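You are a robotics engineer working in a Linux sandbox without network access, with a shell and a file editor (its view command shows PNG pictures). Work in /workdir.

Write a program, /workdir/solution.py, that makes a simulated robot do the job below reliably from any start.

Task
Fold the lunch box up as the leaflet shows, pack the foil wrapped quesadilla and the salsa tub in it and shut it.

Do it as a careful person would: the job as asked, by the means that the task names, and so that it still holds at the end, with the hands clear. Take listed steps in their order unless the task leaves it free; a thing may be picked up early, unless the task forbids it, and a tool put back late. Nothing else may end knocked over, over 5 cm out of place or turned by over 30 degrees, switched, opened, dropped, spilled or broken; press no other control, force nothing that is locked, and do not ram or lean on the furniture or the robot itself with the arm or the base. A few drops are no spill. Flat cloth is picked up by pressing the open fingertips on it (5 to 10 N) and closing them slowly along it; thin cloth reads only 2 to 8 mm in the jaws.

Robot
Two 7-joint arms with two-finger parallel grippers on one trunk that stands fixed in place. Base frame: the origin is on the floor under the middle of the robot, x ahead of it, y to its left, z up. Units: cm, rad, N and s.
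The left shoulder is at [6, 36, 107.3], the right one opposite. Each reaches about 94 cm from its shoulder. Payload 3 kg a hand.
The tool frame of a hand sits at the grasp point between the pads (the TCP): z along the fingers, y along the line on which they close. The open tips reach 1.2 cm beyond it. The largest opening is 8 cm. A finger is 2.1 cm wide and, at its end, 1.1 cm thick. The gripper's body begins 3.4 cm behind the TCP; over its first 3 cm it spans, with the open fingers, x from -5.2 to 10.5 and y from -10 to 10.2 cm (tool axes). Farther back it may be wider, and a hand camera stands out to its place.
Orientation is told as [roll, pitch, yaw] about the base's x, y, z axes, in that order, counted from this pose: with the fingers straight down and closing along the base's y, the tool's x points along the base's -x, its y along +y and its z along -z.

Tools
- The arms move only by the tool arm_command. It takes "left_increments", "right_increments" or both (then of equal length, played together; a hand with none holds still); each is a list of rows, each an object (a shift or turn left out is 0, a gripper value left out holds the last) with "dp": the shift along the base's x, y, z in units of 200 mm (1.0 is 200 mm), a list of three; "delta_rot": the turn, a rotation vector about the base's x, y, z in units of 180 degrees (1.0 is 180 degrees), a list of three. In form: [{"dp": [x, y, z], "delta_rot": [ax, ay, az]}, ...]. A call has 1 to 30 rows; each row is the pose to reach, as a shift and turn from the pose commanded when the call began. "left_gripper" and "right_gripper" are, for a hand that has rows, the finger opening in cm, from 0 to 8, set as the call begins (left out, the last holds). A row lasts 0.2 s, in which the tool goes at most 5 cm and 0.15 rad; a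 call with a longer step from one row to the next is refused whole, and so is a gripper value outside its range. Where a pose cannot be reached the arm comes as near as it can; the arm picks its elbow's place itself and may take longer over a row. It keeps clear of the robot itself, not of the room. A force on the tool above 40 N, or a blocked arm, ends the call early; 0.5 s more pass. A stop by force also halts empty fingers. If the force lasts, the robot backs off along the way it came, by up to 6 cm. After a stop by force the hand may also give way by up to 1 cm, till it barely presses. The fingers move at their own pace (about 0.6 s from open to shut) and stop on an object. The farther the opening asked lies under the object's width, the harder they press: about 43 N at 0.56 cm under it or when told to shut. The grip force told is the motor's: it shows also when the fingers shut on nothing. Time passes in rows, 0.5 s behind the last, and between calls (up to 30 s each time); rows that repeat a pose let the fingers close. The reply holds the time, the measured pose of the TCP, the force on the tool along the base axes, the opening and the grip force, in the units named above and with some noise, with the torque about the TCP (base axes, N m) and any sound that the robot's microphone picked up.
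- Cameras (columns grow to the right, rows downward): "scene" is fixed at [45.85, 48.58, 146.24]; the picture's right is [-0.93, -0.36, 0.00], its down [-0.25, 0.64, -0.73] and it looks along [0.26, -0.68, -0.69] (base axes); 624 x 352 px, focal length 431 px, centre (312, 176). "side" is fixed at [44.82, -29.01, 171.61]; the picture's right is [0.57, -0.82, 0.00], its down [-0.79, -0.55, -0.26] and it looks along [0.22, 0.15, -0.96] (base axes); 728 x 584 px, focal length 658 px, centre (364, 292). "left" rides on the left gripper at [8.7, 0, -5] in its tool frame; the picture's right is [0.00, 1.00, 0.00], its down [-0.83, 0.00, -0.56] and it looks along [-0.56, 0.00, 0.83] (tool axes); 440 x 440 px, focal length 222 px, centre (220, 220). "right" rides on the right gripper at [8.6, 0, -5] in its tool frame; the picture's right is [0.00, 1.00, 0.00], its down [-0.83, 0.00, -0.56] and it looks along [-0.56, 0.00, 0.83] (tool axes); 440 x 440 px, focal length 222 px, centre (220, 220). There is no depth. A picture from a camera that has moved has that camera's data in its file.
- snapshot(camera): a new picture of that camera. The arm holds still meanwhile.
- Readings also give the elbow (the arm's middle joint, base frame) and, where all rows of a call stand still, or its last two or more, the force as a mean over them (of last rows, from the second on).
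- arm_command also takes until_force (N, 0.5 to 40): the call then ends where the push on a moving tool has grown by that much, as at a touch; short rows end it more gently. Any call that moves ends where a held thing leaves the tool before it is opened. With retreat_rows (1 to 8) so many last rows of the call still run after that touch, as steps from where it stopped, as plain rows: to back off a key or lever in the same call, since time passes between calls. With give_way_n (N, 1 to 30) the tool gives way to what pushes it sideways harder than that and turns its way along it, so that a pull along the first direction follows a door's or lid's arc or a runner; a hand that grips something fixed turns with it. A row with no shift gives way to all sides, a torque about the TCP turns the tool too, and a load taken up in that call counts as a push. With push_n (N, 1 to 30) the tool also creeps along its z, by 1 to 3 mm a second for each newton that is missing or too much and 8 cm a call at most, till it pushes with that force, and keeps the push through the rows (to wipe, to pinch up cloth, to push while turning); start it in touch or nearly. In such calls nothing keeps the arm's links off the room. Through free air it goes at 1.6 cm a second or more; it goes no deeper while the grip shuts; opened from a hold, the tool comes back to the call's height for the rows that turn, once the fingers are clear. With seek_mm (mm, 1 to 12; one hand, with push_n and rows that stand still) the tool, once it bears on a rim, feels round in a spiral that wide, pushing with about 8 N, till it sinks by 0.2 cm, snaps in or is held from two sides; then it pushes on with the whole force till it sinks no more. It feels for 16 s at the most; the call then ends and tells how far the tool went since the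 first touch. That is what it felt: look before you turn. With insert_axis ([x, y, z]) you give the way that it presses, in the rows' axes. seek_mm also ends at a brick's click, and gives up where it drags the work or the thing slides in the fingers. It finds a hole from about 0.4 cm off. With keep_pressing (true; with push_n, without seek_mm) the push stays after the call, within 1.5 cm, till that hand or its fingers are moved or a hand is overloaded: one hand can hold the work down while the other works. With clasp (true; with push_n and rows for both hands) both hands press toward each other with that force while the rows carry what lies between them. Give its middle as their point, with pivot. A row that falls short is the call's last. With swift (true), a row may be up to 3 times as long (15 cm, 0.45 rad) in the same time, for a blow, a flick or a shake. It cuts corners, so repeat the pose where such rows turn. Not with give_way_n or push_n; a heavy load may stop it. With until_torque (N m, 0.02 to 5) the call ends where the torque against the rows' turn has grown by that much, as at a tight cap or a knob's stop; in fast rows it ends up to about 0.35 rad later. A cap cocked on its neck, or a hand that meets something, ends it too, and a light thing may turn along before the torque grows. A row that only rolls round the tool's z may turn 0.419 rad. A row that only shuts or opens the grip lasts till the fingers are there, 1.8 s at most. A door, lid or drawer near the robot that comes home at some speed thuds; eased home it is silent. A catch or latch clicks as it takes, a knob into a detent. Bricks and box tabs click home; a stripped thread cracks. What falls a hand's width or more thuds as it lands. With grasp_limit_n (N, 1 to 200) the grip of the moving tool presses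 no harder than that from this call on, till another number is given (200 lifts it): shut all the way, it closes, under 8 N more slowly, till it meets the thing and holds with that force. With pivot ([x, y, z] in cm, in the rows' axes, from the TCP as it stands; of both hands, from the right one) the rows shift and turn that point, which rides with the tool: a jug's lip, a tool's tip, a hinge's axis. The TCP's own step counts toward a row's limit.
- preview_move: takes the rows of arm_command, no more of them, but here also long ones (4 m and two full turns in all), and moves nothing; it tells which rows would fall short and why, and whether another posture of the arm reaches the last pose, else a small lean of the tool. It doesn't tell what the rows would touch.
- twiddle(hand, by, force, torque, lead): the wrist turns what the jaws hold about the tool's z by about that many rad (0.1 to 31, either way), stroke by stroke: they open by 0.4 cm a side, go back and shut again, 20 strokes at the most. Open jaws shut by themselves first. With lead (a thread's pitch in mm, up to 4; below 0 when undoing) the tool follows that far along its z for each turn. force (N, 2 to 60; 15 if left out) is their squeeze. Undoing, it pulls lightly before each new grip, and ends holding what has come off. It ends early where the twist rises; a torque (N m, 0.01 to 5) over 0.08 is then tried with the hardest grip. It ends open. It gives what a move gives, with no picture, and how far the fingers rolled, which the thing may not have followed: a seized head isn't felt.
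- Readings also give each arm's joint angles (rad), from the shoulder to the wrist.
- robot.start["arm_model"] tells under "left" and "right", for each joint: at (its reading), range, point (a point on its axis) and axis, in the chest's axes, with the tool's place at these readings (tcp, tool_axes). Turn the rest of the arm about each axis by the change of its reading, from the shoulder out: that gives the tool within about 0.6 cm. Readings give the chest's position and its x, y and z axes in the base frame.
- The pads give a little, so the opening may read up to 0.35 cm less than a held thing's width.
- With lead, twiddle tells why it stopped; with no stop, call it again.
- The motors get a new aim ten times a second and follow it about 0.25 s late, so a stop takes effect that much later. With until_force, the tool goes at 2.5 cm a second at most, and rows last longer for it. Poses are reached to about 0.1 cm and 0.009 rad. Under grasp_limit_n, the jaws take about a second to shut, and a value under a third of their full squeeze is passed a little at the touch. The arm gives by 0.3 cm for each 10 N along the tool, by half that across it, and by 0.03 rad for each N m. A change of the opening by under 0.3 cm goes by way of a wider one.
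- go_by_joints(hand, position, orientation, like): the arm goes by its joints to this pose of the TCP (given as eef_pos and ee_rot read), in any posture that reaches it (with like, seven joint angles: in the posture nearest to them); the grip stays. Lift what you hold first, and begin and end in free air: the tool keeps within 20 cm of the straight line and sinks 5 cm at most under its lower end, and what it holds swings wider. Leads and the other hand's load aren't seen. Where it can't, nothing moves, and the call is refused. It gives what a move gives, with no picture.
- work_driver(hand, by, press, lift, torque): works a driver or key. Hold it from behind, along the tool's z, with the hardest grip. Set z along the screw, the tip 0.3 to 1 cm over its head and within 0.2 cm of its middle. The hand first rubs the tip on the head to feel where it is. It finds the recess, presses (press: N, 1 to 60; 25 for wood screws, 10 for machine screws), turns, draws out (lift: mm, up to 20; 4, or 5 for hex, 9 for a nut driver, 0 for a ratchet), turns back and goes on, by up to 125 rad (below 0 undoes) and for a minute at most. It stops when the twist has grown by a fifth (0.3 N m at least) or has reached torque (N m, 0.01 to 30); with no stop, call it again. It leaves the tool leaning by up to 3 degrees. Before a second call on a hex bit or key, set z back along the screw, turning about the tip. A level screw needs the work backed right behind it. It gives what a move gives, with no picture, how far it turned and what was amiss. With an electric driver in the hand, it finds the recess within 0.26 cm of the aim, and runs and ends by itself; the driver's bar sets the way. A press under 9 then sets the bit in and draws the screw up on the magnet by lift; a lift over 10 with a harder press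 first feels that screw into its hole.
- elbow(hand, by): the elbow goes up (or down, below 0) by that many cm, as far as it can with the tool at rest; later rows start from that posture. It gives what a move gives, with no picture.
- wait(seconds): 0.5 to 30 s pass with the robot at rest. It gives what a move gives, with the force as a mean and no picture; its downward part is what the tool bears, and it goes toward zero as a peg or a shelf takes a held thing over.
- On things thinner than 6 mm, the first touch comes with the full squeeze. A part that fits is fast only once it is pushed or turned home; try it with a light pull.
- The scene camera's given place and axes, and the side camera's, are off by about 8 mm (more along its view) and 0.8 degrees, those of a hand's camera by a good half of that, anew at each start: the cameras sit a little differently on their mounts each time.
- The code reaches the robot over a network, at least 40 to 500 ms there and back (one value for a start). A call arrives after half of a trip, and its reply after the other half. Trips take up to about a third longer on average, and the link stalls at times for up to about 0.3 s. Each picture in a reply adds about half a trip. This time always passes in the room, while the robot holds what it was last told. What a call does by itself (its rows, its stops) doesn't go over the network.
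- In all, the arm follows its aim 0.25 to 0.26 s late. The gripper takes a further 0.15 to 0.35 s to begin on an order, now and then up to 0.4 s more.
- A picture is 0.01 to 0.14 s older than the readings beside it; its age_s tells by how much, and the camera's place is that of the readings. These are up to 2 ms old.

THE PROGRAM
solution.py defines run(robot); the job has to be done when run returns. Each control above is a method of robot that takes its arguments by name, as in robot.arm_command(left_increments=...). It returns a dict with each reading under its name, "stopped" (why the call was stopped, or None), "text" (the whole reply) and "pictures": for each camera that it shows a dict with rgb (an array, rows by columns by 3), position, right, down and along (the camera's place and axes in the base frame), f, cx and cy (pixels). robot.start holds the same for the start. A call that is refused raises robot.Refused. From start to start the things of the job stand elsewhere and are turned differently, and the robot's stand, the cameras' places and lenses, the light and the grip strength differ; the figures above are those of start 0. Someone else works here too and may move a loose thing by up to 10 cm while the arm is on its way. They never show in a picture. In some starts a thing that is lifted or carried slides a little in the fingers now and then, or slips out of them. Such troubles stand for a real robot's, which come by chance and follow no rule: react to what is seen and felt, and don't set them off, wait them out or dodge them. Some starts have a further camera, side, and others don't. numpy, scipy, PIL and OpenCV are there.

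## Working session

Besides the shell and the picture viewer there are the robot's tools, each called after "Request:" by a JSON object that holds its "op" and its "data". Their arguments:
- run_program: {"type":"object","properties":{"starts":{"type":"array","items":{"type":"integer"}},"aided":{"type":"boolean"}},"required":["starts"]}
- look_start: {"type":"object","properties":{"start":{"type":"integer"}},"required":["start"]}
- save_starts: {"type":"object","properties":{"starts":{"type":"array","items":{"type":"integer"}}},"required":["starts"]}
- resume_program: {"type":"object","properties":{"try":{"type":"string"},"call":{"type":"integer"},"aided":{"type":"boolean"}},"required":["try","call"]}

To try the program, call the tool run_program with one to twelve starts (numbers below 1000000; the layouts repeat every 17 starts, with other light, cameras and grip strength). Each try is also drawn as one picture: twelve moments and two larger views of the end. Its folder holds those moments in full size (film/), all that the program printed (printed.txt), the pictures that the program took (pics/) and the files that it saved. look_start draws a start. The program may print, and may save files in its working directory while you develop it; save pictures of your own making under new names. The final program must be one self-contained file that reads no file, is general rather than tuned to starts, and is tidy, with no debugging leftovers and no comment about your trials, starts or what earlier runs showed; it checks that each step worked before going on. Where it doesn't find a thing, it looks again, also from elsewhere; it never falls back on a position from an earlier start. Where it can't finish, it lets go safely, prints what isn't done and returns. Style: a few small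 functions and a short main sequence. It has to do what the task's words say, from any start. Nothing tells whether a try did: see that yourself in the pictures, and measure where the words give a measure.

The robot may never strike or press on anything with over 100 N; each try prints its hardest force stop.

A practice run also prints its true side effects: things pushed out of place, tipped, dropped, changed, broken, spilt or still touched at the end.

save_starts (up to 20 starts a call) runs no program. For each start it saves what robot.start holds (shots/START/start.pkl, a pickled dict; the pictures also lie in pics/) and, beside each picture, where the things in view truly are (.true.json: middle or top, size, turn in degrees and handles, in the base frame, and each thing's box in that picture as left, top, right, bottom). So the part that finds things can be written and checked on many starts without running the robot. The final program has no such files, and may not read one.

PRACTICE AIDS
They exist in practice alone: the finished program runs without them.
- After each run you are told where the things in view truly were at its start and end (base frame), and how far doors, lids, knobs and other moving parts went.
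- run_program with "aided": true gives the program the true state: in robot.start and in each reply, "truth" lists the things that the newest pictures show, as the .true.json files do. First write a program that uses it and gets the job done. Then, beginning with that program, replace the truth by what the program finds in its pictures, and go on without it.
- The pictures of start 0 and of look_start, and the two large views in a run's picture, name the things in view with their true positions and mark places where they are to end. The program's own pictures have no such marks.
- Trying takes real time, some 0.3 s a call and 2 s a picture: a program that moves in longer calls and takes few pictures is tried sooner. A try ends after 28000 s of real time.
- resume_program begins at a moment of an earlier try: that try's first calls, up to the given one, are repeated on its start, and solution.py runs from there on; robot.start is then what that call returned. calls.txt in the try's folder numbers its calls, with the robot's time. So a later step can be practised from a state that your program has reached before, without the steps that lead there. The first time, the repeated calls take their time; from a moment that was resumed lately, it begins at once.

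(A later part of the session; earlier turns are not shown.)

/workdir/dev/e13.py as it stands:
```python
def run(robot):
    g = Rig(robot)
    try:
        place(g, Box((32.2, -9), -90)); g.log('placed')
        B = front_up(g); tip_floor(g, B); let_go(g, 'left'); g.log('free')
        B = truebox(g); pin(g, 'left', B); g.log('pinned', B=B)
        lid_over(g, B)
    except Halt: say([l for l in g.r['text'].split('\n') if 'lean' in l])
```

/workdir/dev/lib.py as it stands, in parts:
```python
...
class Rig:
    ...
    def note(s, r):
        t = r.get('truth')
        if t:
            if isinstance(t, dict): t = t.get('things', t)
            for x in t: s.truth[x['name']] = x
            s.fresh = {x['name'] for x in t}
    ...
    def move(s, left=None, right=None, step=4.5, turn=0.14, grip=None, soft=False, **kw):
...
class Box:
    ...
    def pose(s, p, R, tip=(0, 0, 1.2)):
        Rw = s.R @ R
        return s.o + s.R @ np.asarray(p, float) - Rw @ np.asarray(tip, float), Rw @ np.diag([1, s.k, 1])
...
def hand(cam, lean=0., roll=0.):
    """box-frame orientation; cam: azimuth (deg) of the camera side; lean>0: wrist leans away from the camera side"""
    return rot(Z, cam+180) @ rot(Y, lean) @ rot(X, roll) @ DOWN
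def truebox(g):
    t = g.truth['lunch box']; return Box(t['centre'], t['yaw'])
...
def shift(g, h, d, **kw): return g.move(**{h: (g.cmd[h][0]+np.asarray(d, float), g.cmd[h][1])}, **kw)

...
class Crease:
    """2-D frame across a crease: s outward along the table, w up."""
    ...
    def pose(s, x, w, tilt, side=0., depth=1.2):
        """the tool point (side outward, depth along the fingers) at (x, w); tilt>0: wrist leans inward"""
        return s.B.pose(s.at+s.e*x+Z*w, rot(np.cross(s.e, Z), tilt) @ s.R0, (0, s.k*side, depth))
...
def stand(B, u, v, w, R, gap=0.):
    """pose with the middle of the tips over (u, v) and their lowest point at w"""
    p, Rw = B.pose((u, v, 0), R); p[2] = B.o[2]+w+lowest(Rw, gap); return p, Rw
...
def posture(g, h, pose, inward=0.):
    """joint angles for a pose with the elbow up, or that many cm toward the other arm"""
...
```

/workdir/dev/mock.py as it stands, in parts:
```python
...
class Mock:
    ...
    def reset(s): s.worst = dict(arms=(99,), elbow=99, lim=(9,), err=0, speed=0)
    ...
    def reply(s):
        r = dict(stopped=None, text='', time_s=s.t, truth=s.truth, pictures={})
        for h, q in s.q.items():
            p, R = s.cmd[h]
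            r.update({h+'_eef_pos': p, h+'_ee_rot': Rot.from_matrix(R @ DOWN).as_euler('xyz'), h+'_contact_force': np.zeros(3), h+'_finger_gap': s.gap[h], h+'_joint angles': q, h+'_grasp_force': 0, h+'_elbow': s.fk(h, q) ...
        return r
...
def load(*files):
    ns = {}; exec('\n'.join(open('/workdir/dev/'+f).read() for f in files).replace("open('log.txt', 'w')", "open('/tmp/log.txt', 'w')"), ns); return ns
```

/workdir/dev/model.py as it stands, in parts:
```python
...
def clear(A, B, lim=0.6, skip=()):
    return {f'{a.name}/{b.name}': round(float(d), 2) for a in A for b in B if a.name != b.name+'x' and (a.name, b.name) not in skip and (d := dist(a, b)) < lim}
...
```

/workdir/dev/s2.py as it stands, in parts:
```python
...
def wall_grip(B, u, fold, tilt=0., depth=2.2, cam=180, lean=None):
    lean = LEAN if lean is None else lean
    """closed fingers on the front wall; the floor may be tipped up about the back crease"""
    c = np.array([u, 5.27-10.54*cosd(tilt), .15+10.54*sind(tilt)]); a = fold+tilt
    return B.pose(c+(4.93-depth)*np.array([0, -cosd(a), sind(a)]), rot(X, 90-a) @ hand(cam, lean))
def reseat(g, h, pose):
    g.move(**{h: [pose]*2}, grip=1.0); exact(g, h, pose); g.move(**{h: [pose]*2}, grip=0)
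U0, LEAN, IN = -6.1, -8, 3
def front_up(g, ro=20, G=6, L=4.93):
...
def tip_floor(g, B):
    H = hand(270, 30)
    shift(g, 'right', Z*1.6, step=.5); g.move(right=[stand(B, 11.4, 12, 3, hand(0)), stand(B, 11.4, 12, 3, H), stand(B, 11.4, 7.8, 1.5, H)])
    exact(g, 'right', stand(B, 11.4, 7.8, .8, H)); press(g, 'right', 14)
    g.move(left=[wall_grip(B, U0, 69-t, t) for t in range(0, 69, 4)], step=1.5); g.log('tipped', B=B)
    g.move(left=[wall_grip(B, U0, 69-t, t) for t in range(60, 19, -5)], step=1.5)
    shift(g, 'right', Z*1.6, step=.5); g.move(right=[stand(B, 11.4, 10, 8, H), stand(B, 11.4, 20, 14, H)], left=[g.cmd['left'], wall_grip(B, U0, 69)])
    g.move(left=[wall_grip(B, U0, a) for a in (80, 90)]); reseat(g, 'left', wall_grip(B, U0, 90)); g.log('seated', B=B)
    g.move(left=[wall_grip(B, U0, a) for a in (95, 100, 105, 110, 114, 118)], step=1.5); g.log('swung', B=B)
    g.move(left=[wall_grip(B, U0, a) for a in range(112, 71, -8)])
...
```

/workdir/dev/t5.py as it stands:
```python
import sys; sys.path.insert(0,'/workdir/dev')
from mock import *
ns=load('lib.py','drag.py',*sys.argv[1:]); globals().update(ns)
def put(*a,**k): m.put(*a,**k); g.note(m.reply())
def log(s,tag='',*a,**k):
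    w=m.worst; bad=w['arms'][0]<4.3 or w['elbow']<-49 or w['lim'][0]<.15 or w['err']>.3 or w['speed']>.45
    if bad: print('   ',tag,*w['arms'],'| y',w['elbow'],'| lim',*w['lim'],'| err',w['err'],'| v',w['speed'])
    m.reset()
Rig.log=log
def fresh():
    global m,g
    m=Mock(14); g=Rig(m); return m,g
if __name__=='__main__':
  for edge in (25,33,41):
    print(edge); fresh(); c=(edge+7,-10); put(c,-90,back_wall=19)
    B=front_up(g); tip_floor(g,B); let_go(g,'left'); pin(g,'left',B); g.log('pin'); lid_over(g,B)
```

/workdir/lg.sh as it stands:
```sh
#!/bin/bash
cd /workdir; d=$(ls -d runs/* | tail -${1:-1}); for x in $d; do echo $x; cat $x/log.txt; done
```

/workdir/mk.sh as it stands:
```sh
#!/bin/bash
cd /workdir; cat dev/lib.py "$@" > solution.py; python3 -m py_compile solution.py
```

View /workdir/start0/pics/000_side.png

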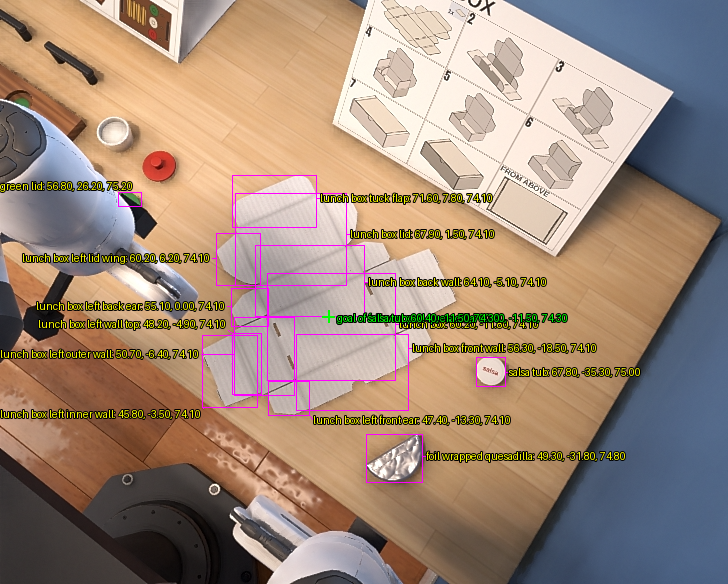

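View /workdir/runs/049_start14/film.png

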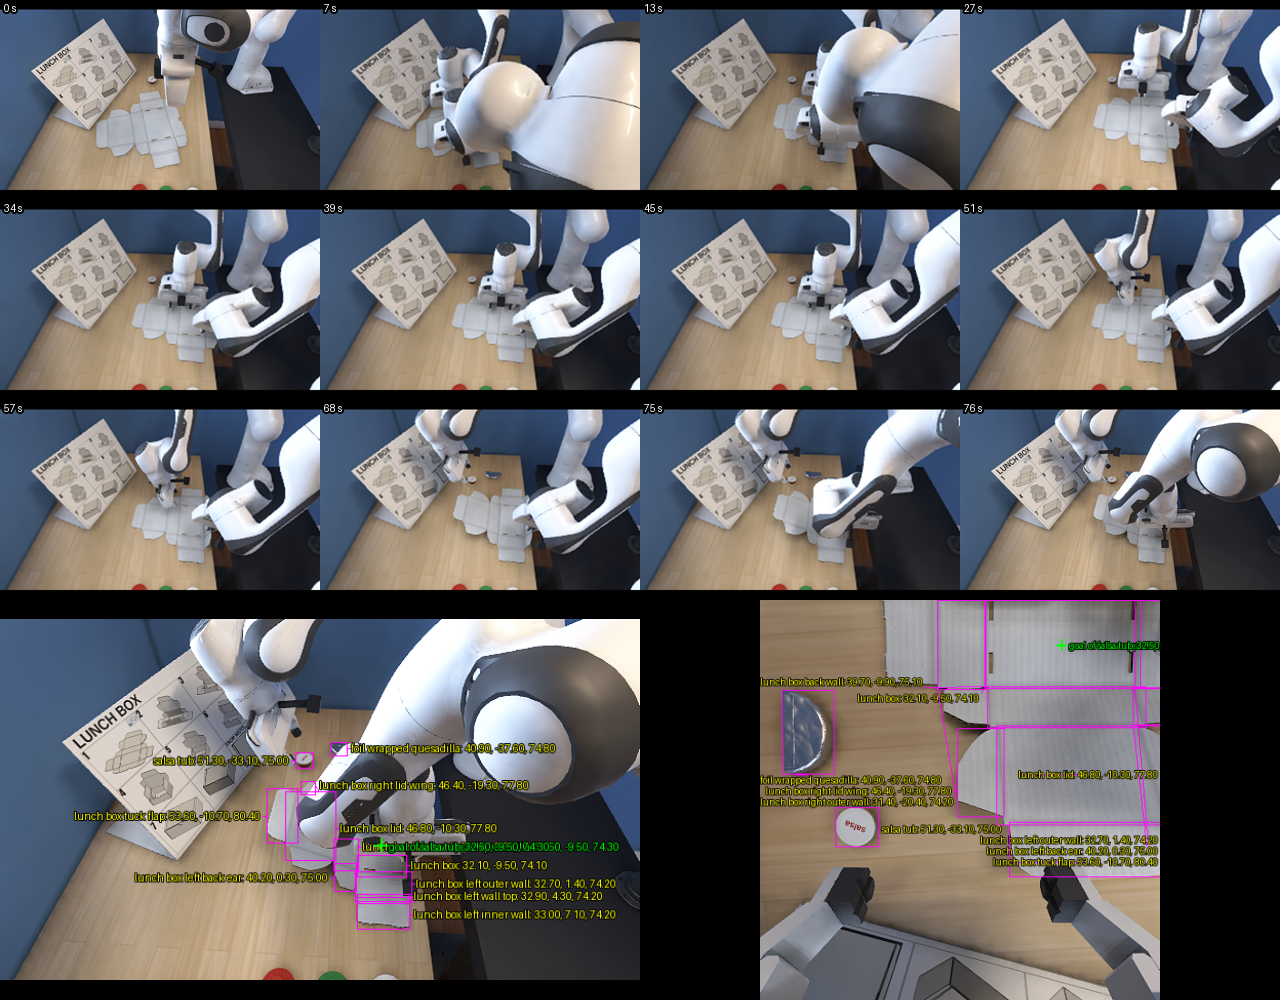

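```bash
cd /workdir; cat runs/049_start14/log.txt; cat runs/048_start14/log.txt | head -30; cat dev/s1.py | tail -60; python3 -c "
import json
d=json.load(open('shots/14/pics/000_scene.true.json')) if False else None
" ; ls shots/14 shots/14/pics
```

```text
[4] dragged -20 [-18.06  -3.88   0.  ]: l[36.85 0.22 75.48] F[4.1 2.2 10.2] g0.00 r[35.52 -20.25 75.49] F[2.5 -2.0 8.4] g0.00 e[0.16 0.04 0.01] 0.2d |  @31.7,-9.7,-93
[5] placed: l[36.77 0.24 81.17] F[-0.4 0.1 0.2] g0.00 e[-0.03 -0.02 -0.32] 0.1d r[35.35 -20.34 81.17] F[-0.1 -0.1 0.9] g0.00 e[-0.01 -0.05 -0.31] 0.4d |  @31.5,-9.7,-93
[18] held: l[-6.21 -6.86 1.10] F[0.2 -0.2 -0.1] g5.98 e[0.06 0.11 0.08] 0.3d r[6.13 5.96 1.54] F[-1.8 0.3 27.3] g7.97 e[-0.02 0.09 1.00] 0.5d ql[2.2 1.0 -1.1 2.5 -1.2 -0.6 1.1] |  @32.2,-9.9,-93
[19] up: l[-6.19 -4.20 4.56] F[0.5 -4.2 0.4] g6.03 r[6.13 5.58 1.53] F[1.6 3.2 29.9] g7.97 e[-0.01 0.21 0.99] 1.3d | FW=58 RBE=1 RLW=1 ROW=1 @32.5,-9.8,-95
[22] gripped: l[-6.12 -6.45 3.98] F[1.9 4.7 4.9] g0.27 e[0.15 0.24 0.18] 1.1d r[6.07 5.52 1.53] F[-0.6 2.3 30.6] g7.97 e[-0.07 0.14 0.99] 0.7d | FW=67 RBE=1 RLW=1 ROW=1 @32.4,-9.8,-94
[31] tipped: l[-6.26 -0.32 13.62] F[0.2 -3.0 -0.3] g0.24 e[0.01 -0.23 0.04] 0.9d r[11.20 8.56 1.73] F[-2.9 -0.6 14.1] g8.04 e[-0.35 0.32 0.34] 1.2d | BW=63 FW=7 LID=1 RBE=1 RLW=1 ROW=1 @35.3,-9.7,-94 tilt64
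[39] seated: l[-6.19 -5.20 4.10] F[0.2 1.0 7.5] g0.33 r[11.17 20.85 15.36] F[0.2 0.3 0.2] g8.04 e[-0.23 0.25 -0.13] 0.3d ql[1.5 0.7 -0.7 2.2 -2.0 -0.6 1.5] | BW=21 FW=88 RBE=1? RLW=1 ROW=1 @32.2,-9.5,-93
   NOTE left hand out of reach, approached as far as the arm can: row 3 (row 3: joint 6, 7 at its end (1 is at the shoulder); short by 0.4 cm and 0.087 rad)
   short by [-1.03  0.05  0.31] q [ 0.87  0.69  0.02  1.93 -2.72 -0.58  2.05]
[40] HALT: l[27.87 -3.24 77.92] F[-0.2 0.7 6.3] g0.29 r[52.26 -21.97 89.37] F[-0.2 0.4 1.0] g8.04 e[0.29 0.22 -0.12] 0.3d ql[0.9 0.7 0.0 1.9 -2.7 -0.6 2.0] | BW=21 FW=100 RBE=1? RLW=1 ROW=1 @32.1,-9.5,-93
[]
[4] dragged -20 [-18.06  -3.88   0.  ]: l[37.01 0.30 75.49] F[5.2 4.3 11.8] g0.00 e[0.21 0.04 0.00] 0.1d r[35.49 -20.28 75.48] F[2.4 -2.8 9.9] g0.00 |  @31.5,-9.6,-92
[5] placed: l[36.87 0.32 81.05] F[0.7 0.3 0.0] g0.00 e[0.07 0.06 -0.44] 0.3d r[35.36 -20.36 81.15] F[0.1 0.1 -0.2] g0.00 e[-0.00 -0.07 -0.34] 0.3d |  @31.3,-9.7,-92
[18] held: l[-6.29 -6.92 1.08] F[0.1 0.3 0.8] g5.98 r[6.23 5.92 1.56] F[1.4 -1.2 26.0] g7.98 e[0.11 0.04 0.82] 0.2d |  @31.9,-9.8,-93
[19] up: l[-6.21 -4.20 4.50] F[-0.2 -5.7 1.5] g6.05 r[6.19 5.61 1.57] F[0.3 1.4 22.1] g7.98 e[0.07 0.23 0.83] 1.0d | FW=59 RBE=2 RLW=1 ROW=1 @32.2,-9.7,-94
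[22] gripped: l[-6.13 -6.51 3.96] F[2.1 4.7 5.6] g0.29 e[0.13 0.18 0.16] 1.0d r[6.14 5.56 1.56] F[-2.0 2.9 20.5] g7.98 e[0.03 0.17 0.82] 0.4d | FW=67 RBE=1 RFE=1 RLW=1 ROW=1 @32.1,-9.7,-93
[27] tipped: l[-6.32 -0.29 13.79] F[0.1 -3.8 2.8] g0.24 e[-0.05 -0.21 0.21] 1.3d r[11.42 9.71 1.87] F[0.3 2.5 4.1] g8.00 e[0.02 0.21 0.05] 0.5d | BW=54 FW=10 LID=7 RBE=1 RFE=1? RLW=1 ROW=1 @35.3,-9.6,-94 tilt60
[34] seated: l[-6.33 -5.10 4.10] F[-3.3 1.6 9.9] g0.24 e[-0.07 0.17 0.03] 0.6d r[11.51 20.62 15.52] F[0.6 0.1 0.3] g8.00 e[0.11 0.12 0.05] 0.3d | BW=19 FW=89 RBE=1? RFE=1 RLW=1 @32.0,-9.3,-92
[35] swung: l[-6.35 -2.93 3.42] F[0.1 -2.0 12.4] g0.24 r[11.52 20.59 15.53] F[0.9 0.2 0.6] g8.00 e[0.12 0.09 0.06] 0.3d | FW=125 RBE=1 RFE=1 RLW=1 @31.9,-9.2,-92
[38] free: l[23.51 -2.27 83.21] F[-0.3 -0.7 0.3] g2.45 e[-0.23 0.06 -0.32] 0.9d r[52.01 -21.95 89.51] F[-0.1 -0.6 0.3] g8.00 e[0.11 -0.12 0.04] 0.3d | BW=10 FW=63 RBE=1 RFE=1 RLW=1 @31.8,-9.1,-92
[45] pinned: l[-17.35 -0.23 1.60] F[0.1 -2.0 19.1] g5.97 e[-0.18 -0.20 0.60] 0.3d r[12.13 20.64 15.53] F[0.1 -0.1 0.9] g8.00 e[0.11 0.11 0.06] 0.3d | BW=10? FW=63 RBE=1? RFE=1? RLW=1 @31.9,-9.2,-92
   STOP stopped in row 2 (right hand): the force on the tool passed its limit at 40 N (the readings are from after the stop); the commanded pose is now the measured one
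[48] HALT: l[32.17 8.30 75.63] F[0.8 1.0 3.0] g5.97 r[57.97 -13.58 75.49] F[0.3 2.3 0.6] g1.17 | BW=10? FW=63 RBE=1? RFE=1? RLW=1 @31.9,-9.1,-92
[]
        g.move(left=pad_path(C, L, max(gap, .3), [(69, ro, 2.2, 0)]), grip=gap)
    g.log('gripped', B=B)
    shift(g, 'right', Z*1.6, step=.5); g.move(right=[stand(B, 5, 13.6, 2, H), stand(B, 5, 13.6, 4, H)], step=2)
    g.move(left=[wall_grip(B, -5.5, a) for a in (80, 90)]); reseat(g, 'left', wall_grip(B, -5.5, 90)); g.log('seated', B=B)
    exact(g, 'right', stand(B, 5, 13.6, .55, H), step=1)
    fold = lambda t: 90-t*1.05
    g.move(left=[wall_grip(B, -5.5, fold(t), t) for t in range(0, 66, 5)], step=1.5); g.log('tipped', B=B)
    g.move(left=[wall_grip(B, -5.5, fold(t), t) for t in range(60, 24, -5)], step=1.5)
    g.move(right=[stand(B, 5, 13.6, 8, H), stand(B, 17, 13.6, 12, H)])
    g.move(left=[wall_grip(B, -5.5, fold(t), t) for t in range(20, -1, -5)]+[wall_grip(B, -5.5, a) for a in range(95, 121, 5)], step=1.5); g.log('swung', B=B)
    g.move(left=[wall_grip(B, -5.5, a) for a in range(112, 71, -8)])
def carry(g, h, d):
    p, R = g.cmd[h]; g.move(**{h: [(p+Z*.3, R), (p+d+Z*.3, R), (p+d, R)]}, step=2.5)
def let_go(g, h, up=6, gap=2.5):
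    g.move(**{h: [g.cmd[h]]*2}, grip=gap); shift(g, h, -g.cmd[h][1][:, 2]*up)
def pin(g, h, B, u, P=20):
    H = hand(0 if u > 0 else 180, -8)
    g.move(**{h: stand(B, u, 0, 8, H)}, grip=6); exact(g, h, stand(B, u, 0, .8, H)); press(g, h, P)
def tip_arc(B, v0, k, u, steps, H):
    """closed fingertips over the crease at v0 whose flap lies toward k; steps: (angle, radius)"""
    return [B.pose((u, v0+k*(r*cosd(a)+.15*sind(a)), .15+r*sind(a)-.15*cosd(a)), H, (-k*np.sign(H[1, 0]), 0, 1.2)) for a, r in steps]
def lid_over(g):
    B = truebox(g); pin(g, 'left', B, -17); g.log('pinned', B=B)
    Hh = lambda a: hand(270, np.interp(a, (30, 85), (35, 5)))
    def edge(a, o, back=0):
        H = Hh(a); return B.pose(np.array([2, 5.27+back+19.7*cosd(a), .15+19.7*sind(a)])+o*H[:, 2], H, (-np.sign(H[1, 0]), 0, 1.2))
    g.move(right=[B.pose((10, 22, 18), Hh(60)), edge(15, -9, -2), edge(15, 0, 2.5), edge(15, 2.5, 1)], grip=0)
    g.move(right=[edge(a, np.interp(a, (15, 85), (3, 2))) for a in range(15, 56, 5)], step=2.5); g.log('lid 55', B=B)
    g.move(right=[edge(a, np.interp(a, (15, 85), (3, 2))) for a in range(60, 86, 5)], step=2.5); g.log('lid 85', B=B)
    rad = lambda a: np.interp(a, (115, 140), (17.7, 13)); H = Hh(90)
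    g.move(right=tip_arc(B, 5.27, 1, 2, [(a, rad(a)) for a in range(90, 141, 5)], H), step=2.5); g.log('lid 140', B=B)
    g.move(right=tip_arc(B, 5.27, 1, 2, [(145, 12)], H), step=.5); g.log('lid 145', B=B)
    g.move(right=tip_arc(B, 5.27, 1, 2, [(150, 12)], H), step=.5); g.log('lid 150', B=B)
    g.move(right=tip_arc(B, 5.27, 1, 2, [(a, rad(a)) for a in range(140, 69, -5)]+[(70, 23)], H), step=3); g.log('lid free', B=B)
def take_wall(g, h, B, lean=25):
    """B is mirrored so that this hand is on its left"""
    P = lambda a, d=2.2: wall_grip(B, -5.3, a, depth=d, lean=-lean)
    p, R = P(75); g.move(**{h: [(p-R[:, 2]*7, R), (p-R[:, 2]*3, R), (p, R)]}, grip=4, step=2.5)
    g.move(**{h: [P(75)]*2}, grip=0); g.move(**{h: [P(82), P(90)]}); reseat(g, h, P(90)); g.log('taken', B=B)
def ear_frame(s, wall, a):
    R = rot(X, s*wall); c = np.array([8, s*5.27, .15]); return c, R @ rot(-Y, a)
def ear_pose(B, s, wall, a, r, z, H, gap):
    c, R = ear_frame(s, wall, a); n = R[:, 2]; q = c+R @ [r, s*z, -.15]
    V = np.array([(x, 0 if gap else y*(1.1+.41*d), -d) for x in (-1, 1) for y in (-1, 1) for d in (0, 2)]) @ H.T
    return B.pose(q-n*(V @ n).max(), H, (0, -np.sign(H[:, 1] @ n)*gap/2, 1.2))
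def ears(g, h, B, top=135):
    def back(a):
        H = hand(-np.interp(a, (0, 85), (0, 85)), -np.interp(a, (0, 60, 110), (22, 15, 5)), np.interp(a, (0, 60, 110), (5, 10, 18)))
        return ear_pose(B, 1, 76+10*cosd(a)*(a > 0), a, np.interp(a, (80, 100), (3.6, 3.9)), 2.2, H, 7)
    p, R = back(-18); g.move(**{h: [(p+B.R @ [8, 0, 10], R), (p+B.R @ [5, 0, 3], R), (p+B.R @ [3, 0, 0], R), (p, R)]}, grip=7, step=3); g.log('behind', B=B)
    g.move(**{h: [back(a) for a in range(-10, 91, 10)]}, step=1.2); g.log('back 90', B=B)
    g.move(**{h: [back(a) for a in range(100, top+1, 5)]}, step=1.2); g.log('back top', B=B)
    g.move(**{h: [back(top+12)]}, step=.5); g.log('back more', B=B)
    p, R = back(70); g.move(**{h: [back(a) for a in range(130, 69, -10)]+[(p+B.R @ [0, -1, 6], R)]}, step=2); g.log('back free', B=B)
    H = hand(270, 5, 20); front = lambda a: ear_pose(B, -1, 90, a, 3.2, 2.3, H, 0)
    p, R = front(0); p = p+B.R @ [0, -1.2, 0]
    g.move(**{h: [(p+Z*6, R), (p, R)]+[front(a) for a in range(0, 91, 10)]}, grip=0, step=1.5); g.log('front 90', B=B)
    g.move(**{h: [front(a) for a in range(100, top+1, 5)]}, step=1.2); g.log('front top', B=B)
    g.move(**{h: [front(top+8)]}, step=.5); g.log('front more', B=B)
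    p, R = front(70); g.move(**{h: [front(a) for a in range(130, 69, -10)]+[(p+Z*6, R)]}, step=2); g.log('front free', B=B)
shots/14:
pics
start.pkl

shots/14/pics:
000_left.json
000_left.png
000_left.true.json
000_right.json
000_right.png
000_right.true.json
000_scene.json
000_scene.png
000_scene.true.json
000_side.json
000_side.png
000_side.true.json
```

```bash
cd /workdir; python3 -c "
import json
d=json.load(open('shots/14/pics/000_scene.true.json'))
for x in (d if isinstance(d,list) else d.get('things',d)): print(x)
" | cut -c1-330 | head -24; grep -l "FW=1[34]" runs/*/log.txt; grep -h "FW=1[34]\|BW=1[234]" runs/*/log.txt | cut -c1-260 | head -20
```

```text
{'name': 'lunch box', 'centre': [46.8, -7.0, 74.1], 'size': [16.6, 10.5, 0.3], 'yaw': -74.0, 'tilt': 0, 'foot_top_z': [74.0, 74.3], 'box': [276, 190, 340, 260]}
{'name': 'foil wrapped quesadilla', 'centre': [40.9, -37.6, 74.8], 'size': [8.8, 4.7, 1.7], 'yaw': -6.0, 'tilt': 0, 'foot_top_z': [74.0, 75.7]}
{'name': 'lunch box inside', 'top': [47.2, -6.9, 74.3], 'size': [12.2, 7.8], 'yaw': -74.0}
{'name': 'salsa tub', 'centre': [51.3, -33.1, 75.0], 'size': [4.2, 4.2, 2.0], 'yaw': -116.0, 'tilt': 0, 'foot_top_z': [74.0, 76.0], 'box': [288, 130, 305, 145]}
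{'name': 'lunch box left wall top', 'centre': [43.0, 6.3, 74.1], 'moves': 'turns', 'axis': [0.96, 0.28, 0.0], 'pivot': [43.1, 5.9, 74.1], 'now': 0.0, 'shut_open': [90.0, 0.0], 'box': [295, 272, 346, 286]}
{'name': 'lunch box left outer wall', 'centre': [43.8, 3.5, 74.1], 'moves': 'turns', 'axis': [0.96, 0.28, 0.0], 'pivot': [44.5, 1.0, 74.1], 'now': -0.0, 'shut_open': [90.0, 0.0], 'box': [289, 250, 348, 284]}
{'name': 'lunch box left inner wall', 'centre': [42.2, 9.0, 74.1], 'handles': [[41.7, 10.6, 74.1]], 'moves': 'turns', 'axis': [0.96, 0.28, 0.0], 'pivot': [42.9, 6.6, 74.1], 'now': 0.0, 'shut_open': [90.0, 0.0], 'box': [296, 276, 352, 310]}
{'name': 'lunch box left front ear', 'centre': [36.6, 0.8, 74.1], 'handles': [[36.5, 2.6, 74.1]], 'moves': 'turns', 'axis': [0.96, 0.28, 0.0], 'pivot': [37.0, -1.5, 74.1], 'now': -0.0, 'shut_open': [90.0, 0.0], 'box': [341, 244, 365, 269]}
{'name': 'lunch box right inner wall', 'centre': [51.4, -22.9, 74.1], 'handles': [[51.9, -24.6, 74.1]], 'moves': 'turns', 'axis': [-0.96, -0.28, 0.0], 'pivot': [50.8, -20.5, 74.1], 'now': 0.0, 'shut_open': [90.0, 0.0], 'box': [272, 159, 314, 179]}
{'name': 'lunch box left back ear', 'centre': [51.3, 5.0, 74.1], 'handles': [[50.5, 6.6, 74.1]], 'moves': 'turns', 'axis': [0.96, 0.28, 0.0], 'pivot': [52.2, 2.9, 74.1], 'now': 0.0, 'shut_open': [90.0, 0.0], 'box': [265, 259, 291, 284]}
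{'name': 'lunch box right wall top', 'centre': [50.7, -20.2, 74.1], 'moves': 'turns', 'axis': [-0.96, -0.28, 0.0], 'pivot': [50.6, -19.9, 74.1], 'now': 0.0, 'shut_open': [90.0, 0.0], 'box': [274, 172, 315, 181]}
{'name': 'lunch box right front ear', 'centre': [42.3, -19.0, 74.1], 'handles': [[43.2, -20.6, 74.1]], 'moves': 'turns', 'axis': [-0.96, -0.28, 0.0], 'pivot': [41.5, -16.8, 74.1], 'now': -0.0, 'shut_open': [90.0, 0.0], 'box': [318, 175, 330, 190]}
{'name': 'lunch box front wall', 'centre': [39.4, -9.1, 74.1], 'moves': 'turns', 'axis': [-0.28, 0.96, 0.0], 'pivot': [41.8, -8.4, 74.1], 'now': 0.0, 'shut_open': [90.0, 0.0], 'box': [322, 189, 363, 249]}
{'name': 'green lid', 'centre': [41.8, 21.2, 75.2], 'size': [5.4, 5.4, 2.5], 'yaw': 90.0, 'tilt': 0, 'foot_top_z': [74.0, 76.5], 'box': [310, 343, 338, 352]}
{'name': 'lunch box right outer wall', 'centre': [49.9, -17.4, 74.1], 'moves': 'turns', 'axis': [-0.96, -0.28, 0.0], 'pivot': [49.1, -15.0, 74.1], 'now': -0.0, 'shut_open': [90.0, 0.0], 'box': [272, 174, 321, 197]}
{'name': 'lunch box back wall', 'centre': [54.3, -4.8, 74.1], 'moves': 'turns', 'axis': [0.28, -0.96, 0.0], 'pivot': [51.9, -5.5, 74.1], 'now': -0.0, 'shut_open': [90.0, 0.0], 'box': [254, 199, 289, 264]}
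runs/014_start5/log.txt
runs/039_start14/log.txt
[49] 150: r[4.98 -3.60 3.49] F[5.9 -14.2 11.2] e[-0.02 -0.37 0.42] 3.1d | FW=138 LFE=-7 RFE=-7 @47.5,-6.0,-99
[18] up 18 n5.0: r[3.52 -5.09 6.18] F[-1.7 -7.7 0.3] g8.00 e[0.02 -0.41 -0.09] 0.4d | BW=14 FW=6 LID=2 RLW=1 @42.5,-9.0,-74 tilt15
[18] up 17: r[3.52 -5.83 5.92] F[-3.2 -11.2 2.1] g6.56 e[0.02 -0.49 -0.06] 0.5d | BW=14 FW=7 RLW=1 @42.5,-9.1,-74 tilt14
[22] up 15: r[3.51 -7.42 5.62] F[-0.8 -7.1 0.9] g6.53 | BW=12 FW=1 LID=1 RLW=1 @41.9,-9.2,-75 tilt12
[45] lid 155: l[-16.94 -0.05 1.58] F[-1.7 -0.2 18.7] g6.07 e[0.28 0.03 0.44] 0.8d r[2.01 -5.42 6.93] F[-0.5 0.8 0.9] g0.02 | BW=135 FW=60 LID=31 RWT=1? TF=1 @41.7,-9.8,-96
[46] lid 159: l[-16.94 -0.05 1.58] F[-3.1 -1.3 19.1] g6.07 e[0.28 0.03 0.44] 0.8d r[2.05 -5.71 6.13] F[0.6 0.5 2.2] g0.02 | BW=136 FW=60 LBE=-2 LID=35 RWT=1? TF=1 @41.7,-9.8,-96
[49] front 150: l[-16.88 0.01 1.59] F[1.0 1.0 17.2] g6.01 e[0.33 0.09 0.45] 0.5d r[3.93 -3.31 3.83] F[1.8 -6.7 13.7] g0.02 e[-0.07 -0.08 0.55] 0.2d | BW=70 FW=140 LBE=-1 LFE=-4 LID=17 RBE=-1 RFE=-4 RWT=1 TF=1? @42.3,-9.9,-94
[51] front 158: l[-16.96 0.12 1.63] F[0.1 0.2 0.9] g6.01 r[3.92 -2.93 3.66] F[-1.2 0.2 2.5] g0.55 | BW=69 FW=137 LBE=-1 LFE=-8 LID=17? RBE=-1 RFE=-8 RWT=1 TF=1? @43.2,-9.9,-93
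```

```bash
cd /workdir; cat > dev/t6.py <<'E'
import sys; sys.path.insert(0,'/workdir/dev')
from mock import *
ns=load('lib.py','drag.py','s2.py'); globals().update(ns)
def put(*a,**k): m.put(*a,**k); g.note(m.reply())
def log(s,tag='',*a,**k):
    w=m.worst; print('   ',tag,*w['arms'],'| y',w['elbow'],'| lim',*w['lim'],'| err',w['err'],'| v',w['speed'], m.q['left'], m.q['right'])
    m.reset()
Rig.log=log
for c,yaw in (((31.5,-9.7),-93),((31.3,-9.7),-92)):
    m=Mock(14); g=Rig(m); put(c,yaw,back_wall=19)
    B=truebox(g); C = Crease(B, (U0, -5.27), (0, -1), 180); C.R0 = hand(180, LEAN); p,R=C.pose(6.43,4,-20,3)
    print(posture(g,'left',(p+6*Z,R),3))
    B=front_up(g); tip_floor(g,B)
E
python3 dev/t6.py; sed -n 6,12p runs/049_start14/calls.txt | cut -c1-400; python3 -c "
import pickle;S=pickle.load(open('shots/14/start.pkl','rb'));print(S['arm_model']['left']['range'])"
```

```text
[ 2.28  0.13 -1.17  2.72 -0.99  0.14  0.45]
    held 7.8 hand l7 | y -51.7 | lim 0.19 r 4 | err 0 | v 0.66 [ 1.98  0.7  -0.85  2.61 -0.76 -0.32  0.45] [ 0.21  0.46  0.1   2.68 -0.95 -0.07 -0.27]
    up 6.4 hand l7 | y -42.4 | lim 0.27 l 6 | err 0 | v 0.02 [ 1.86  0.54 -0.85  2.6  -0.87 -0.21  0.38] [ 0.21  0.46  0.1   2.68 -0.95 -0.07 -0.27]
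    gripped 6.6 hand l7 | y -42.4 | lim 0.34 l 6 | err 0 | v 0.04 [ 1.97  0.58 -0.88  2.63 -0.82 -0.24  0.42] [ 0.21  0.46  0.1   2.68 -0.95 -0.07 -0.27]
    tipped 6.5 hand fork | y -49.2 | lim 0.32 r 4 | err 0 | v 0.25 [ 1.81  0.17 -0.88  2.63 -0.78  0.09  0.07] [-0.17  0.52  0.44  2.44 -0.08  0.73  0.4 ]
    seated 7.0 hand fork | y -48.3 | lim 0.33 l 6 | err 0 | v 0.47 [ 0.54  0.41  0.38  2.58 -0.62  0.09 -0.13] [-0.24  0.38  0.51  2.07 -0.02  1.24  0.34]
    swung 12.0 l7 hand | y -48.3 | lim 0.48 l 4 | err 0 | v 0.21 [-0.09  0.74  0.89  2.37 -0.26  0.57 -0.61] [-0.24  0.38  0.51  2.07 -0.02  1.24  0.34]
[ 2.29  0.12 -1.16  2.72 -0.98  0.16  0.47]
    held 7.8 hand l7 | y -51.7 | lim 0.19 r 4 | err 0 | v 0.66 [ 1.98  0.69 -0.84  2.61 -0.75 -0.3   0.46] [ 0.21  0.46  0.1   2.69 -0.94 -0.06 -0.29]
    up 6.4 hand l7 | y -42.3 | lim 0.28 l 6 | err 0 | v 0.02 [ 1.87  0.53 -0.85  2.6  -0.85 -0.19  0.39] [ 0.21  0.46  0.1   2.69 -0.94 -0.06 -0.29]
    gripped 6.6 hand l7 | y -42.3 | lim 0.35 r 4 | err 0 | v 0.04 [ 1.97  0.57 -0.88  2.63 -0.81 -0.22  0.43] [ 0.21  0.46  0.1   2.69 -0.94 -0.06 -0.29]
    tipped 6.5 hand fork | y -49.1 | lim 0.32 r 4 | err 0 | v 0.25 [ 1.85  0.17 -0.91  2.63 -0.78  0.1   0.1 ] [-0.16  0.52  0.44  2.44 -0.08  0.73  0.39]
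    seated 6.9 hand fork | y -48.1 | lim 0.35 l 6 | err 0 | v 0.45 [ 0.57  0.4   0.36  2.59 -0.6   0.09 -0.11] [-0.23  0.38  0.5   2.06 -0.02  1.24  0.33]
    swung 12.0 l7 hand | y -48.1 | lim 0.47 l 4 | err 0 | v 0.22 [-0.09  0.74  0.89  2.38 -0.25  0.56 -0.59] [-0.23  0.38  0.5   2.06 -0.02  1.24  0.33]
6 16.1 s arm_command
7 20.9 s go_by_joints
8 21.9 s arm_command
9 22.9 s arm_command
10 26.6 s go_by_joints
11 27.8 s arm_command
12 28.6 s arm_command
[[-2.86234, 2.86234], [-1.72788, 1.72788], [-2.86234, 2.86234], [0.10472, 3.03687], [-2.86234, 2.86234], [-0.57596, 3.12414], [-3.64774, 2.07694]]
```

```bash
cd /workdir; cat > dev/t6.py <<'E'
import sys, itertools; sys.path.insert(0,'/workdir/dev')
from mock import *
ns=load('lib.py','drag.py','s2.py'); globals().update(ns)
def put(*a,**k): m.put(*a,**k); g.note(m.reply())
rec=[]
def hook(s): rec.append([s.q['left'][5], s.q['left'][1], s.q['right'][5], s.q['right'][1]])
def log(s,tag='',*a,**k):
    if tag=='held': m.reset(); m.hook=hook
Rig.log=log
for edge,yc,lean,inw in itertools.product((25,33),(-10,-13,-16),(-8,-3),(-5,3,10)):
    ns['LEAN'],ns['IN']=lean,inw; rec.clear()
    m=Mock(14); g=Rig(m); put((edge+7,yc),-90,back_wall=19)
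    B=front_up(g); tip_floor(g,B); w=m.worst
    print(edge,yc,lean,inw,'|',*w['arms'],'y',w['elbow'],'lim',*w['lim'],'v',w['speed'],np.min(rec,0))
E
python3 dev/t6.py
```

```text
25 -10 -8 -5 | 6.3 hand fork y -49.3 lim 0.34 r 4 v 0.28 [ 0.33  0.22 -0.03  0.31]
25 -10 -8 3 | 6.3 hand fork y -49.3 lim 0.32 l 6 v 0.57 [-0.25  0.17 -0.03  0.31]
25 -10 -8 10 | 6.3 hand fork y -49.3 lim 0.33 l 4 v 0.54 [-0.24  0.26 -0.03  0.31]
25 -10 -3 -5 | 5.6 hand fork y -49.3 lim 0.34 r 4 v 0.23 [ 0.46  0.23 -0.03  0.31]
25 -10 -3 3 | 5.6 hand fork y -49.3 lim 0.34 r 4 v 0.43 [-0.08  0.18 -0.03  0.31]
25 -10 -3 10 | 5.6 hand fork y -49.3 lim 0.34 r 4 v 0.4 [-0.09  0.29 -0.03  0.31]
25 -13 -8 -5 | 5.8 hand fork y -50.2 lim 0.29 r 4 v 0.28 [ 0.3   0.24 -0.07  0.28]
25 -13 -8 3 | 5.8 hand fork y -50.2 lim 0.29 r 4 v 0.48 [-0.16  0.2  -0.07  0.28]
25 -13 -8 10 | 5.8 hand fork y -50.2 lim 0.29 r 4 v 0.44 [-0.17  0.3  -0.07  0.28]
25 -13 -3 -5 | 5.1 hand fork y -50.2 lim 0.29 r 4 v 0.23 [ 0.42  0.25 -0.07  0.28]
25 -13 -3 3 | 5.1 hand fork y -50.2 lim 0.29 r 4 v 0.36 [ 0.02  0.21 -0.07  0.28]
25 -13 -3 10 | 5.1 hand fork y -50.2 lim 0.29 r 4 v 0.34 [-0.03  0.33 -0.07  0.28]
25 -16 -8 -5 | 5.2 hand fork y -50.8 lim 0.24 r 4 v 0.27 [ 0.29  0.28 -0.1   0.26]
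25 -16 -8 3 | 5.2 hand fork y -50.8 lim 0.24 r 4 v 0.4 [-0.06  0.24 -0.1   0.26]
25 -16 -8 10 | 5.2 hand fork y -50.8 lim 0.24 r 4 v 0.38 [-0.11  0.34 -0.1   0.26]
25 -16 -3 -5 | 4.5 hand fork y -50.8 lim 0.24 r 4 v 0.23 [ 0.42  0.29 -0.1   0.26]
25 -16 -3 3 | 4.5 hand fork y -50.8 lim 0.24 r 4 v 0.3 [ 0.1   0.25 -0.1   0.26]
25 -16 -3 10 | 4.5 hand fork y -50.8 lim 0.24 r 4 v 0.29 [ 0.04  0.37 -0.1   0.26]
33 -10 -8 -5 | 5.5 hand fork y -48.9 lim 0.52 r 4 v 0.36 [0.23 0.28 0.12 0.46]
33 -10 -8 3 | 5.5 hand fork y -48.9 lim 0.33 l 6 v 0.55 [-0.25  0.24  0.12  0.46]
33 -10 -8 10 | 5.5 hand fork y -48.9 lim 0.35 l 6 v 0.39 [-0.23  0.32  0.12  0.46]
33 -10 -3 -5 | 4.8 hand fork y -48.9 lim 0.52 r 4 v 0.28 [0.38 0.3  0.12 0.46]
33 -10 -3 3 | 4.8 hand fork y -48.9 lim 0.51 l 6 v 0.39 [-0.06  0.24  0.12  0.46]
33 -10 -3 10 | 4.8 hand fork y -48.9 lim 0.48 l 4 v 0.34 [-0.09  0.34  0.12  0.46]
33 -13 -8 -5 | 5.2 hand fork y -50.5 lim 0.48 r 4 v 0.34 [0.24 0.32 0.11 0.44]
33 -13 -8 3 | 5.2 hand fork y -50.5 lim 0.42 l 6 v 0.45 [-0.15  0.28  0.11  0.44]
33 -13 -8 10 | 5.2 hand fork y -50.5 lim 0.41 l 6 v 0.35 [-0.17  0.36  0.11  0.44]
33 -13 -3 -5 | 4.6 hand fork y -50.5 lim 0.48 r 4 v 0.27 [0.39 0.33 0.11 0.44]
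33 -13 -3 3 | 4.6 hand fork y -50.5 lim 0.48 r 4 v 0.33 [0.02 0.28 0.11 0.44]
33 -13 -3 10 | 4.6 hand fork y -50.5 lim 0.48 r 4 v 0.29 [-0.03  0.39  0.11  0.44]
33 -16 -8 -5 | 5.0 hand fork y -52.0 lim 0.46 r 4 v 0.31 [0.27 0.36 0.1  0.43]
33 -16 -8 3 | 5.0 hand fork y -52.0 lim 0.46 r 4 v 0.38 [-0.07  0.32  0.1   0.43]
33 -16 -8 10 | 5.0 hand fork y -52.0 lim 0.46 r 4 v 0.31 [-0.1   0.41  0.1   0.43]
33 -16 -3 -5 | 4.3 hand fork y -52.0 lim 0.46 r 4 v 0.25 [0.41 0.37 0.1  0.43]
33 -16 -3 3 | 4.3 hand fork y -52.0 lim 0.46 r 4 v 0.28 [0.09 0.33 0.1  0.43]
33 -16 -3 10 | 4.3 hand fork y -52.0 lim 0.46 r 4 v 0.25 [0.03 0.43 0.1  0.43]
```

```bash
cd /workdir; sed -i 's/U0, LEAN, IN = -6.1, -8, 3/U0, LEAN, IN = -6.1, -8, -7/' dev/s2.py; python3 dev/t5.py s2.py; ./mk.sh dev/drag.py dev/s2.py dev/e13.py
```

```text
25
    held 6.7 fork fork | y -51.7 | lim 0.22 r 4 | err 0 | v 0.58
    tipped 6.3 hand fork | y -49.3 | lim 0.34 r 4 | err 0 | v 0.22
33
    held 6.9 fork fork | y -51.7 | lim 0.4 r 4 | err 0 | v 0.2
41
    held 7.2 hand fork | y -51.7 | lim 0.4 r 4 | err 0 | v 0.16
    lid 55 16.1 l7 hand | y -42.8 | lim 0.39 r 4 | err 0.8 | v 0.26
```

Request:
{"op": "resume_program", "data": {"try": "049_start14", "call": 5, "aided": true}}

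```text
start 14: the program ran to its end; ended at 64 s after 29 calls; force stops 1, the hardest at 40 N; side effects: lunch front is still touched; picture: runs/050_start14/film.png
truly, at the start (base frame, cm): lunch box middle [46.8, -7.0, 74.1], turned -74.0 degrees; foil wrapped quesadilla middle [40.9, -37.6, 74.8], turned -6.0 degrees; lunch box inside top [47.2, -6.9, 74.3], turned -74.0 degrees; salsa tub middle [51.3, -33.1, 75.0], turned -116.0 degrees; lunch box left wall top middle [43.0, 6.3, 74.1], turned to 0.0 degrees (shut 90.0, open 0.0); lunch box left outer wall middle [43.8, 3.5, 74.1], turned to -0.0 degrees (shut 90.0, open 0.0); lunch box left inner wall middle [42.2, 9.0, 74.1], turned to 0.0 degrees (shut 90.0, open 0.0); lunch box left front ear middle [36.6, 0.8, 74.1], turned to -0.0 degrees (shut 90.0, open 0.0); lunch box right inner wall middle [51.4, -22.9, 74.1], turned to 0.0 degrees (shut 90.0, open 0.0); lunch box left back ear middle [51.3, 5.0, 74.1], turned to 0.0 degrees (shut 90.0, open 0.0); lunch box right wall top middle [50.7, -20.2, 74.1], turned to 0.0 degrees (shut 90.0, open 0.0); lunch box right front ear middle [42.3, -19.0, 74.1], turned to -0.0 degrees (shut 90.0, open 0.0); lunch box front wall middle [39.4, -9.1, 74.1], turned to 0.0 degrees (shut 90.0, open 0.0); green lid middle [41.8, 21.2, 75.2], turned 90.0 degrees; lunch box right outer wall middle [49.9, -17.4, 74.1], turned to -0.0 degrees (shut 90.0, open 0.0); lunch box back wall middle [54.3, -4.8, 74.1], turned to -0.0 degrees (shut 90.0, open 0.0)
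truly, at the end (base frame, cm): lunch box middle [31.8, -9.4, 74.2], turned -92.0 degrees; foil wrapped quesadilla middle [40.9, -37.6, 74.8], turned -6.0 degrees; lunch box inside top [32.2, -9.4, 74.3], turned -92.0 degrees; salsa tub middle [51.3, -33.1, 75.0], turned -116.0 degrees; lunch box left front ear middle [26.0, 1.1, 76.5], turned to 0.0 degrees (shut 90.0, open 0.0); lunch box front wall middle [25.6, -9.2, 76.6], turned to 66.5 degrees (shut 90.0, open 0.0); lunch box left outer wall middle [32.2, 1.5, 74.2], turned to 0.5 degrees (shut 90.0, open 0.0); lunch box left wall top middle [32.3, 4.4, 74.2], turned to 0.2 degrees (shut 90.0, open 0.0); lunch box right lid wing middle [46.5, -18.9, 77.5], turned to 1.4 degrees (shut 90.0, open 0.0); lunch box left inner wall middle [32.4, 7.2, 74.3], turned to 0.0 degrees (shut 90.0, open 0.0); lunch box tuck flap middle [53.6, -10.1, 79.8], turned to -0.0 degrees (shut 90.0, open 0.0); lunch box left back ear middle [39.7, 0.6, 74.9], turned to 0.3 degrees (shut 90.0, open 0.0); lunch box back wall middle [39.5, -9.7, 75.0], turned to 19.0 degrees (shut 90.0, open 0.0); lunch box right front ear middle [25.3, -19.5, 76.5], turned to 0.3 degrees (shut 90.0, open 0.0); lunch box lid middle [46.7, -9.9, 77.4], turned to 0.3 degrees (shut 90.0, open 0.0); lunch box right outer wall middle [31.4, -20.3, 74.2], turned to 0.9 degrees (shut 90.0, open 0.0)
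truly, parts that move: lunch box left wall top turns from 90 (shut) to 0 (open) degrees: 0 at the start, 0 to 0.2 on the way, 0.2 at the end; lunch box left outer wall turns from 90 (shut) to 0 (open) degrees: -0 at the start, -0 to 0.5 on the way, 0.5 at the end; lunch box left inner wall turns from 90 (shut) to 0 (open) degrees: 0 at the start, 0 to 0 on the way, 0 at the end; lunch box left front ear turns from 90 (shut) to 0 (open) degrees: -0 at the start, -0 to -0 on the way, 0 at the end; lunch box right inner wall turns from 90 (shut) to 0 (open) degrees: 0 at the start, 0 to 0 on the way, 0 at the end; lunch box left back ear turns from 90 (shut) to 0 (open) degrees: 0 at the start, 0 to 0.3 on the way, 0.3 at the end; lunch box right wall top turns from 90 (shut) to 0 (open) degrees: 0 at the start, 0 to 0.5 on the way, 0.5 at the end; lunch box right front ear turns from 90 (shut) to 0 (open) degrees: -0 at the start, -0 to 0.3 on the way, 0.3 at the end
```

```bash
cd /workdir; ./lg.sh; tail -12 runs/050_start14/calls.txt
```

```text
runs/050_start14
[0] placed: l[36.68 0.20 81.15] F[0.3 -0.2 -1.3] g0.00 r[35.33 -20.35 81.20] F[1.3 0.0 0.0] g0.00 |  @31.2,-9.6,-92
[14] held: l[-6.27 -7.02 1.05] F[0.1 -0.3 -0.4] g5.98 r[6.20 5.87 1.54] F[2.0 0.5 25.0] g7.97 e[0.07 0.05 0.90] 0.5d ql[0.1 0.7 0.9 2.5 -1.9 0.7 1.0] |  @31.8,-9.7,-93
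[15] up: l[-6.33 -4.53 4.66] F[0.1 -4.7 -0.3] g6.05 e[-0.07 -0.40 0.05] 0.4d r[6.18 5.47 1.56] F[0.6 1.7 23.1] g7.97 e[0.05 0.15 0.92] 1.2d ql[0.0 0.6 0.9 2.5 -1.8 0.6 0.9] | FW=56 RBE=2 RLW=1 ROW=1 @32.0,-9.6,-94
[18] gripped: l[-6.19 -6.60 3.97] F[2.8 4.9 6.2] g0.30 e[0.08 0.09 0.17] 1.4d r[6.15 5.39 1.55] F[-0.5 1.5 23.3] g7.99 e[0.02 0.07 0.91] 0.5d ql[0.1 0.6 0.9 2.5 -1.8 0.6 0.9] | FW=66 RBE=1 RLW=1 ROW=1 @31.9,-9.6,-94
[26] tipped: l[-6.25 -0.47 13.60] F[-2.2 -2.9 -0.7] g0.25 e[0.01 -0.39 0.02] 0.8d r[11.41 8.47 1.75] F[1.5 -1.5 13.5] g8.01 e[-0.02 0.13 0.50] 0.9d | BW=64 FW=7 LID=1 RBE=1 RLW=1 ROW=1 @34.8,-9.5,-93 tilt64
   STOP stopped in row 5 (left hand): the force on the tool passed its limit at 40 N (the readings are from after the stop); the commanded pose is now the measured one
[29] HALT: l[25.13 -3.16 78.09] F[0.3 0.1 1.3] g0.25 r[51.44 -21.79 89.26] F[0.0 0.6 -0.5] g7.97 ql[0.1 0.6 0.9 2.5 -1.8 0.6 1.0] | BW=19 FW=67 RBE=1? RLW=1 ROW=1 @31.8,-9.4,-92 tilt1
[]
23 43.0 s arm_command
24 44.5 s arm_command
25 48.1 s arm_command
26 49.2 s arm_command
27 50.0 s arm_command
28 51.5 s arm_command
29 52.7 s arm_command
30 54.2 s arm_command
31 58.4 s arm_command
32 60.9 s arm_command
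33 62.4 s arm_command
34 64.3 s arm_command
```

```bash
cd /workdir; python3 - <<'E'
import re
s=open('dev/s2.py').read()
s=s.replace("""    shift(g, 'right', Z*1.6, step=.5); g.move(right=[stand(B, 11.4, 10, 8, H), stand(B, 11.4, 20, 14, H)], left=[g.cmd['left'], wall_grip(B, U0, 69)])
    g.move(left=[wall_grip(B, U0, a) for a in (80, 90)]); reseat(g, 'left', wall_grip(B, U0, 90)); g.log('seated', B=B)
""","""    shift(g, 'right', Z*1.6, step=.5); g.move(right=[stand(B, 11.4, 10, 8, H), stand(B, 11.4, 20, 14, H)])
    g.move(left=[wall_grip(B, U0, a, t) for a, t in ((65, 5), (80, 2.5), (88, 2))]); reseat(g, 'left', wall_grip(B, U0, 90)); g.log('seated', B=B)
""")
open('dev/s2.py','w').write(s)
E
./mk.sh dev/drag.py dev/s2.py dev/e13.py
```

```text
(no output)
```

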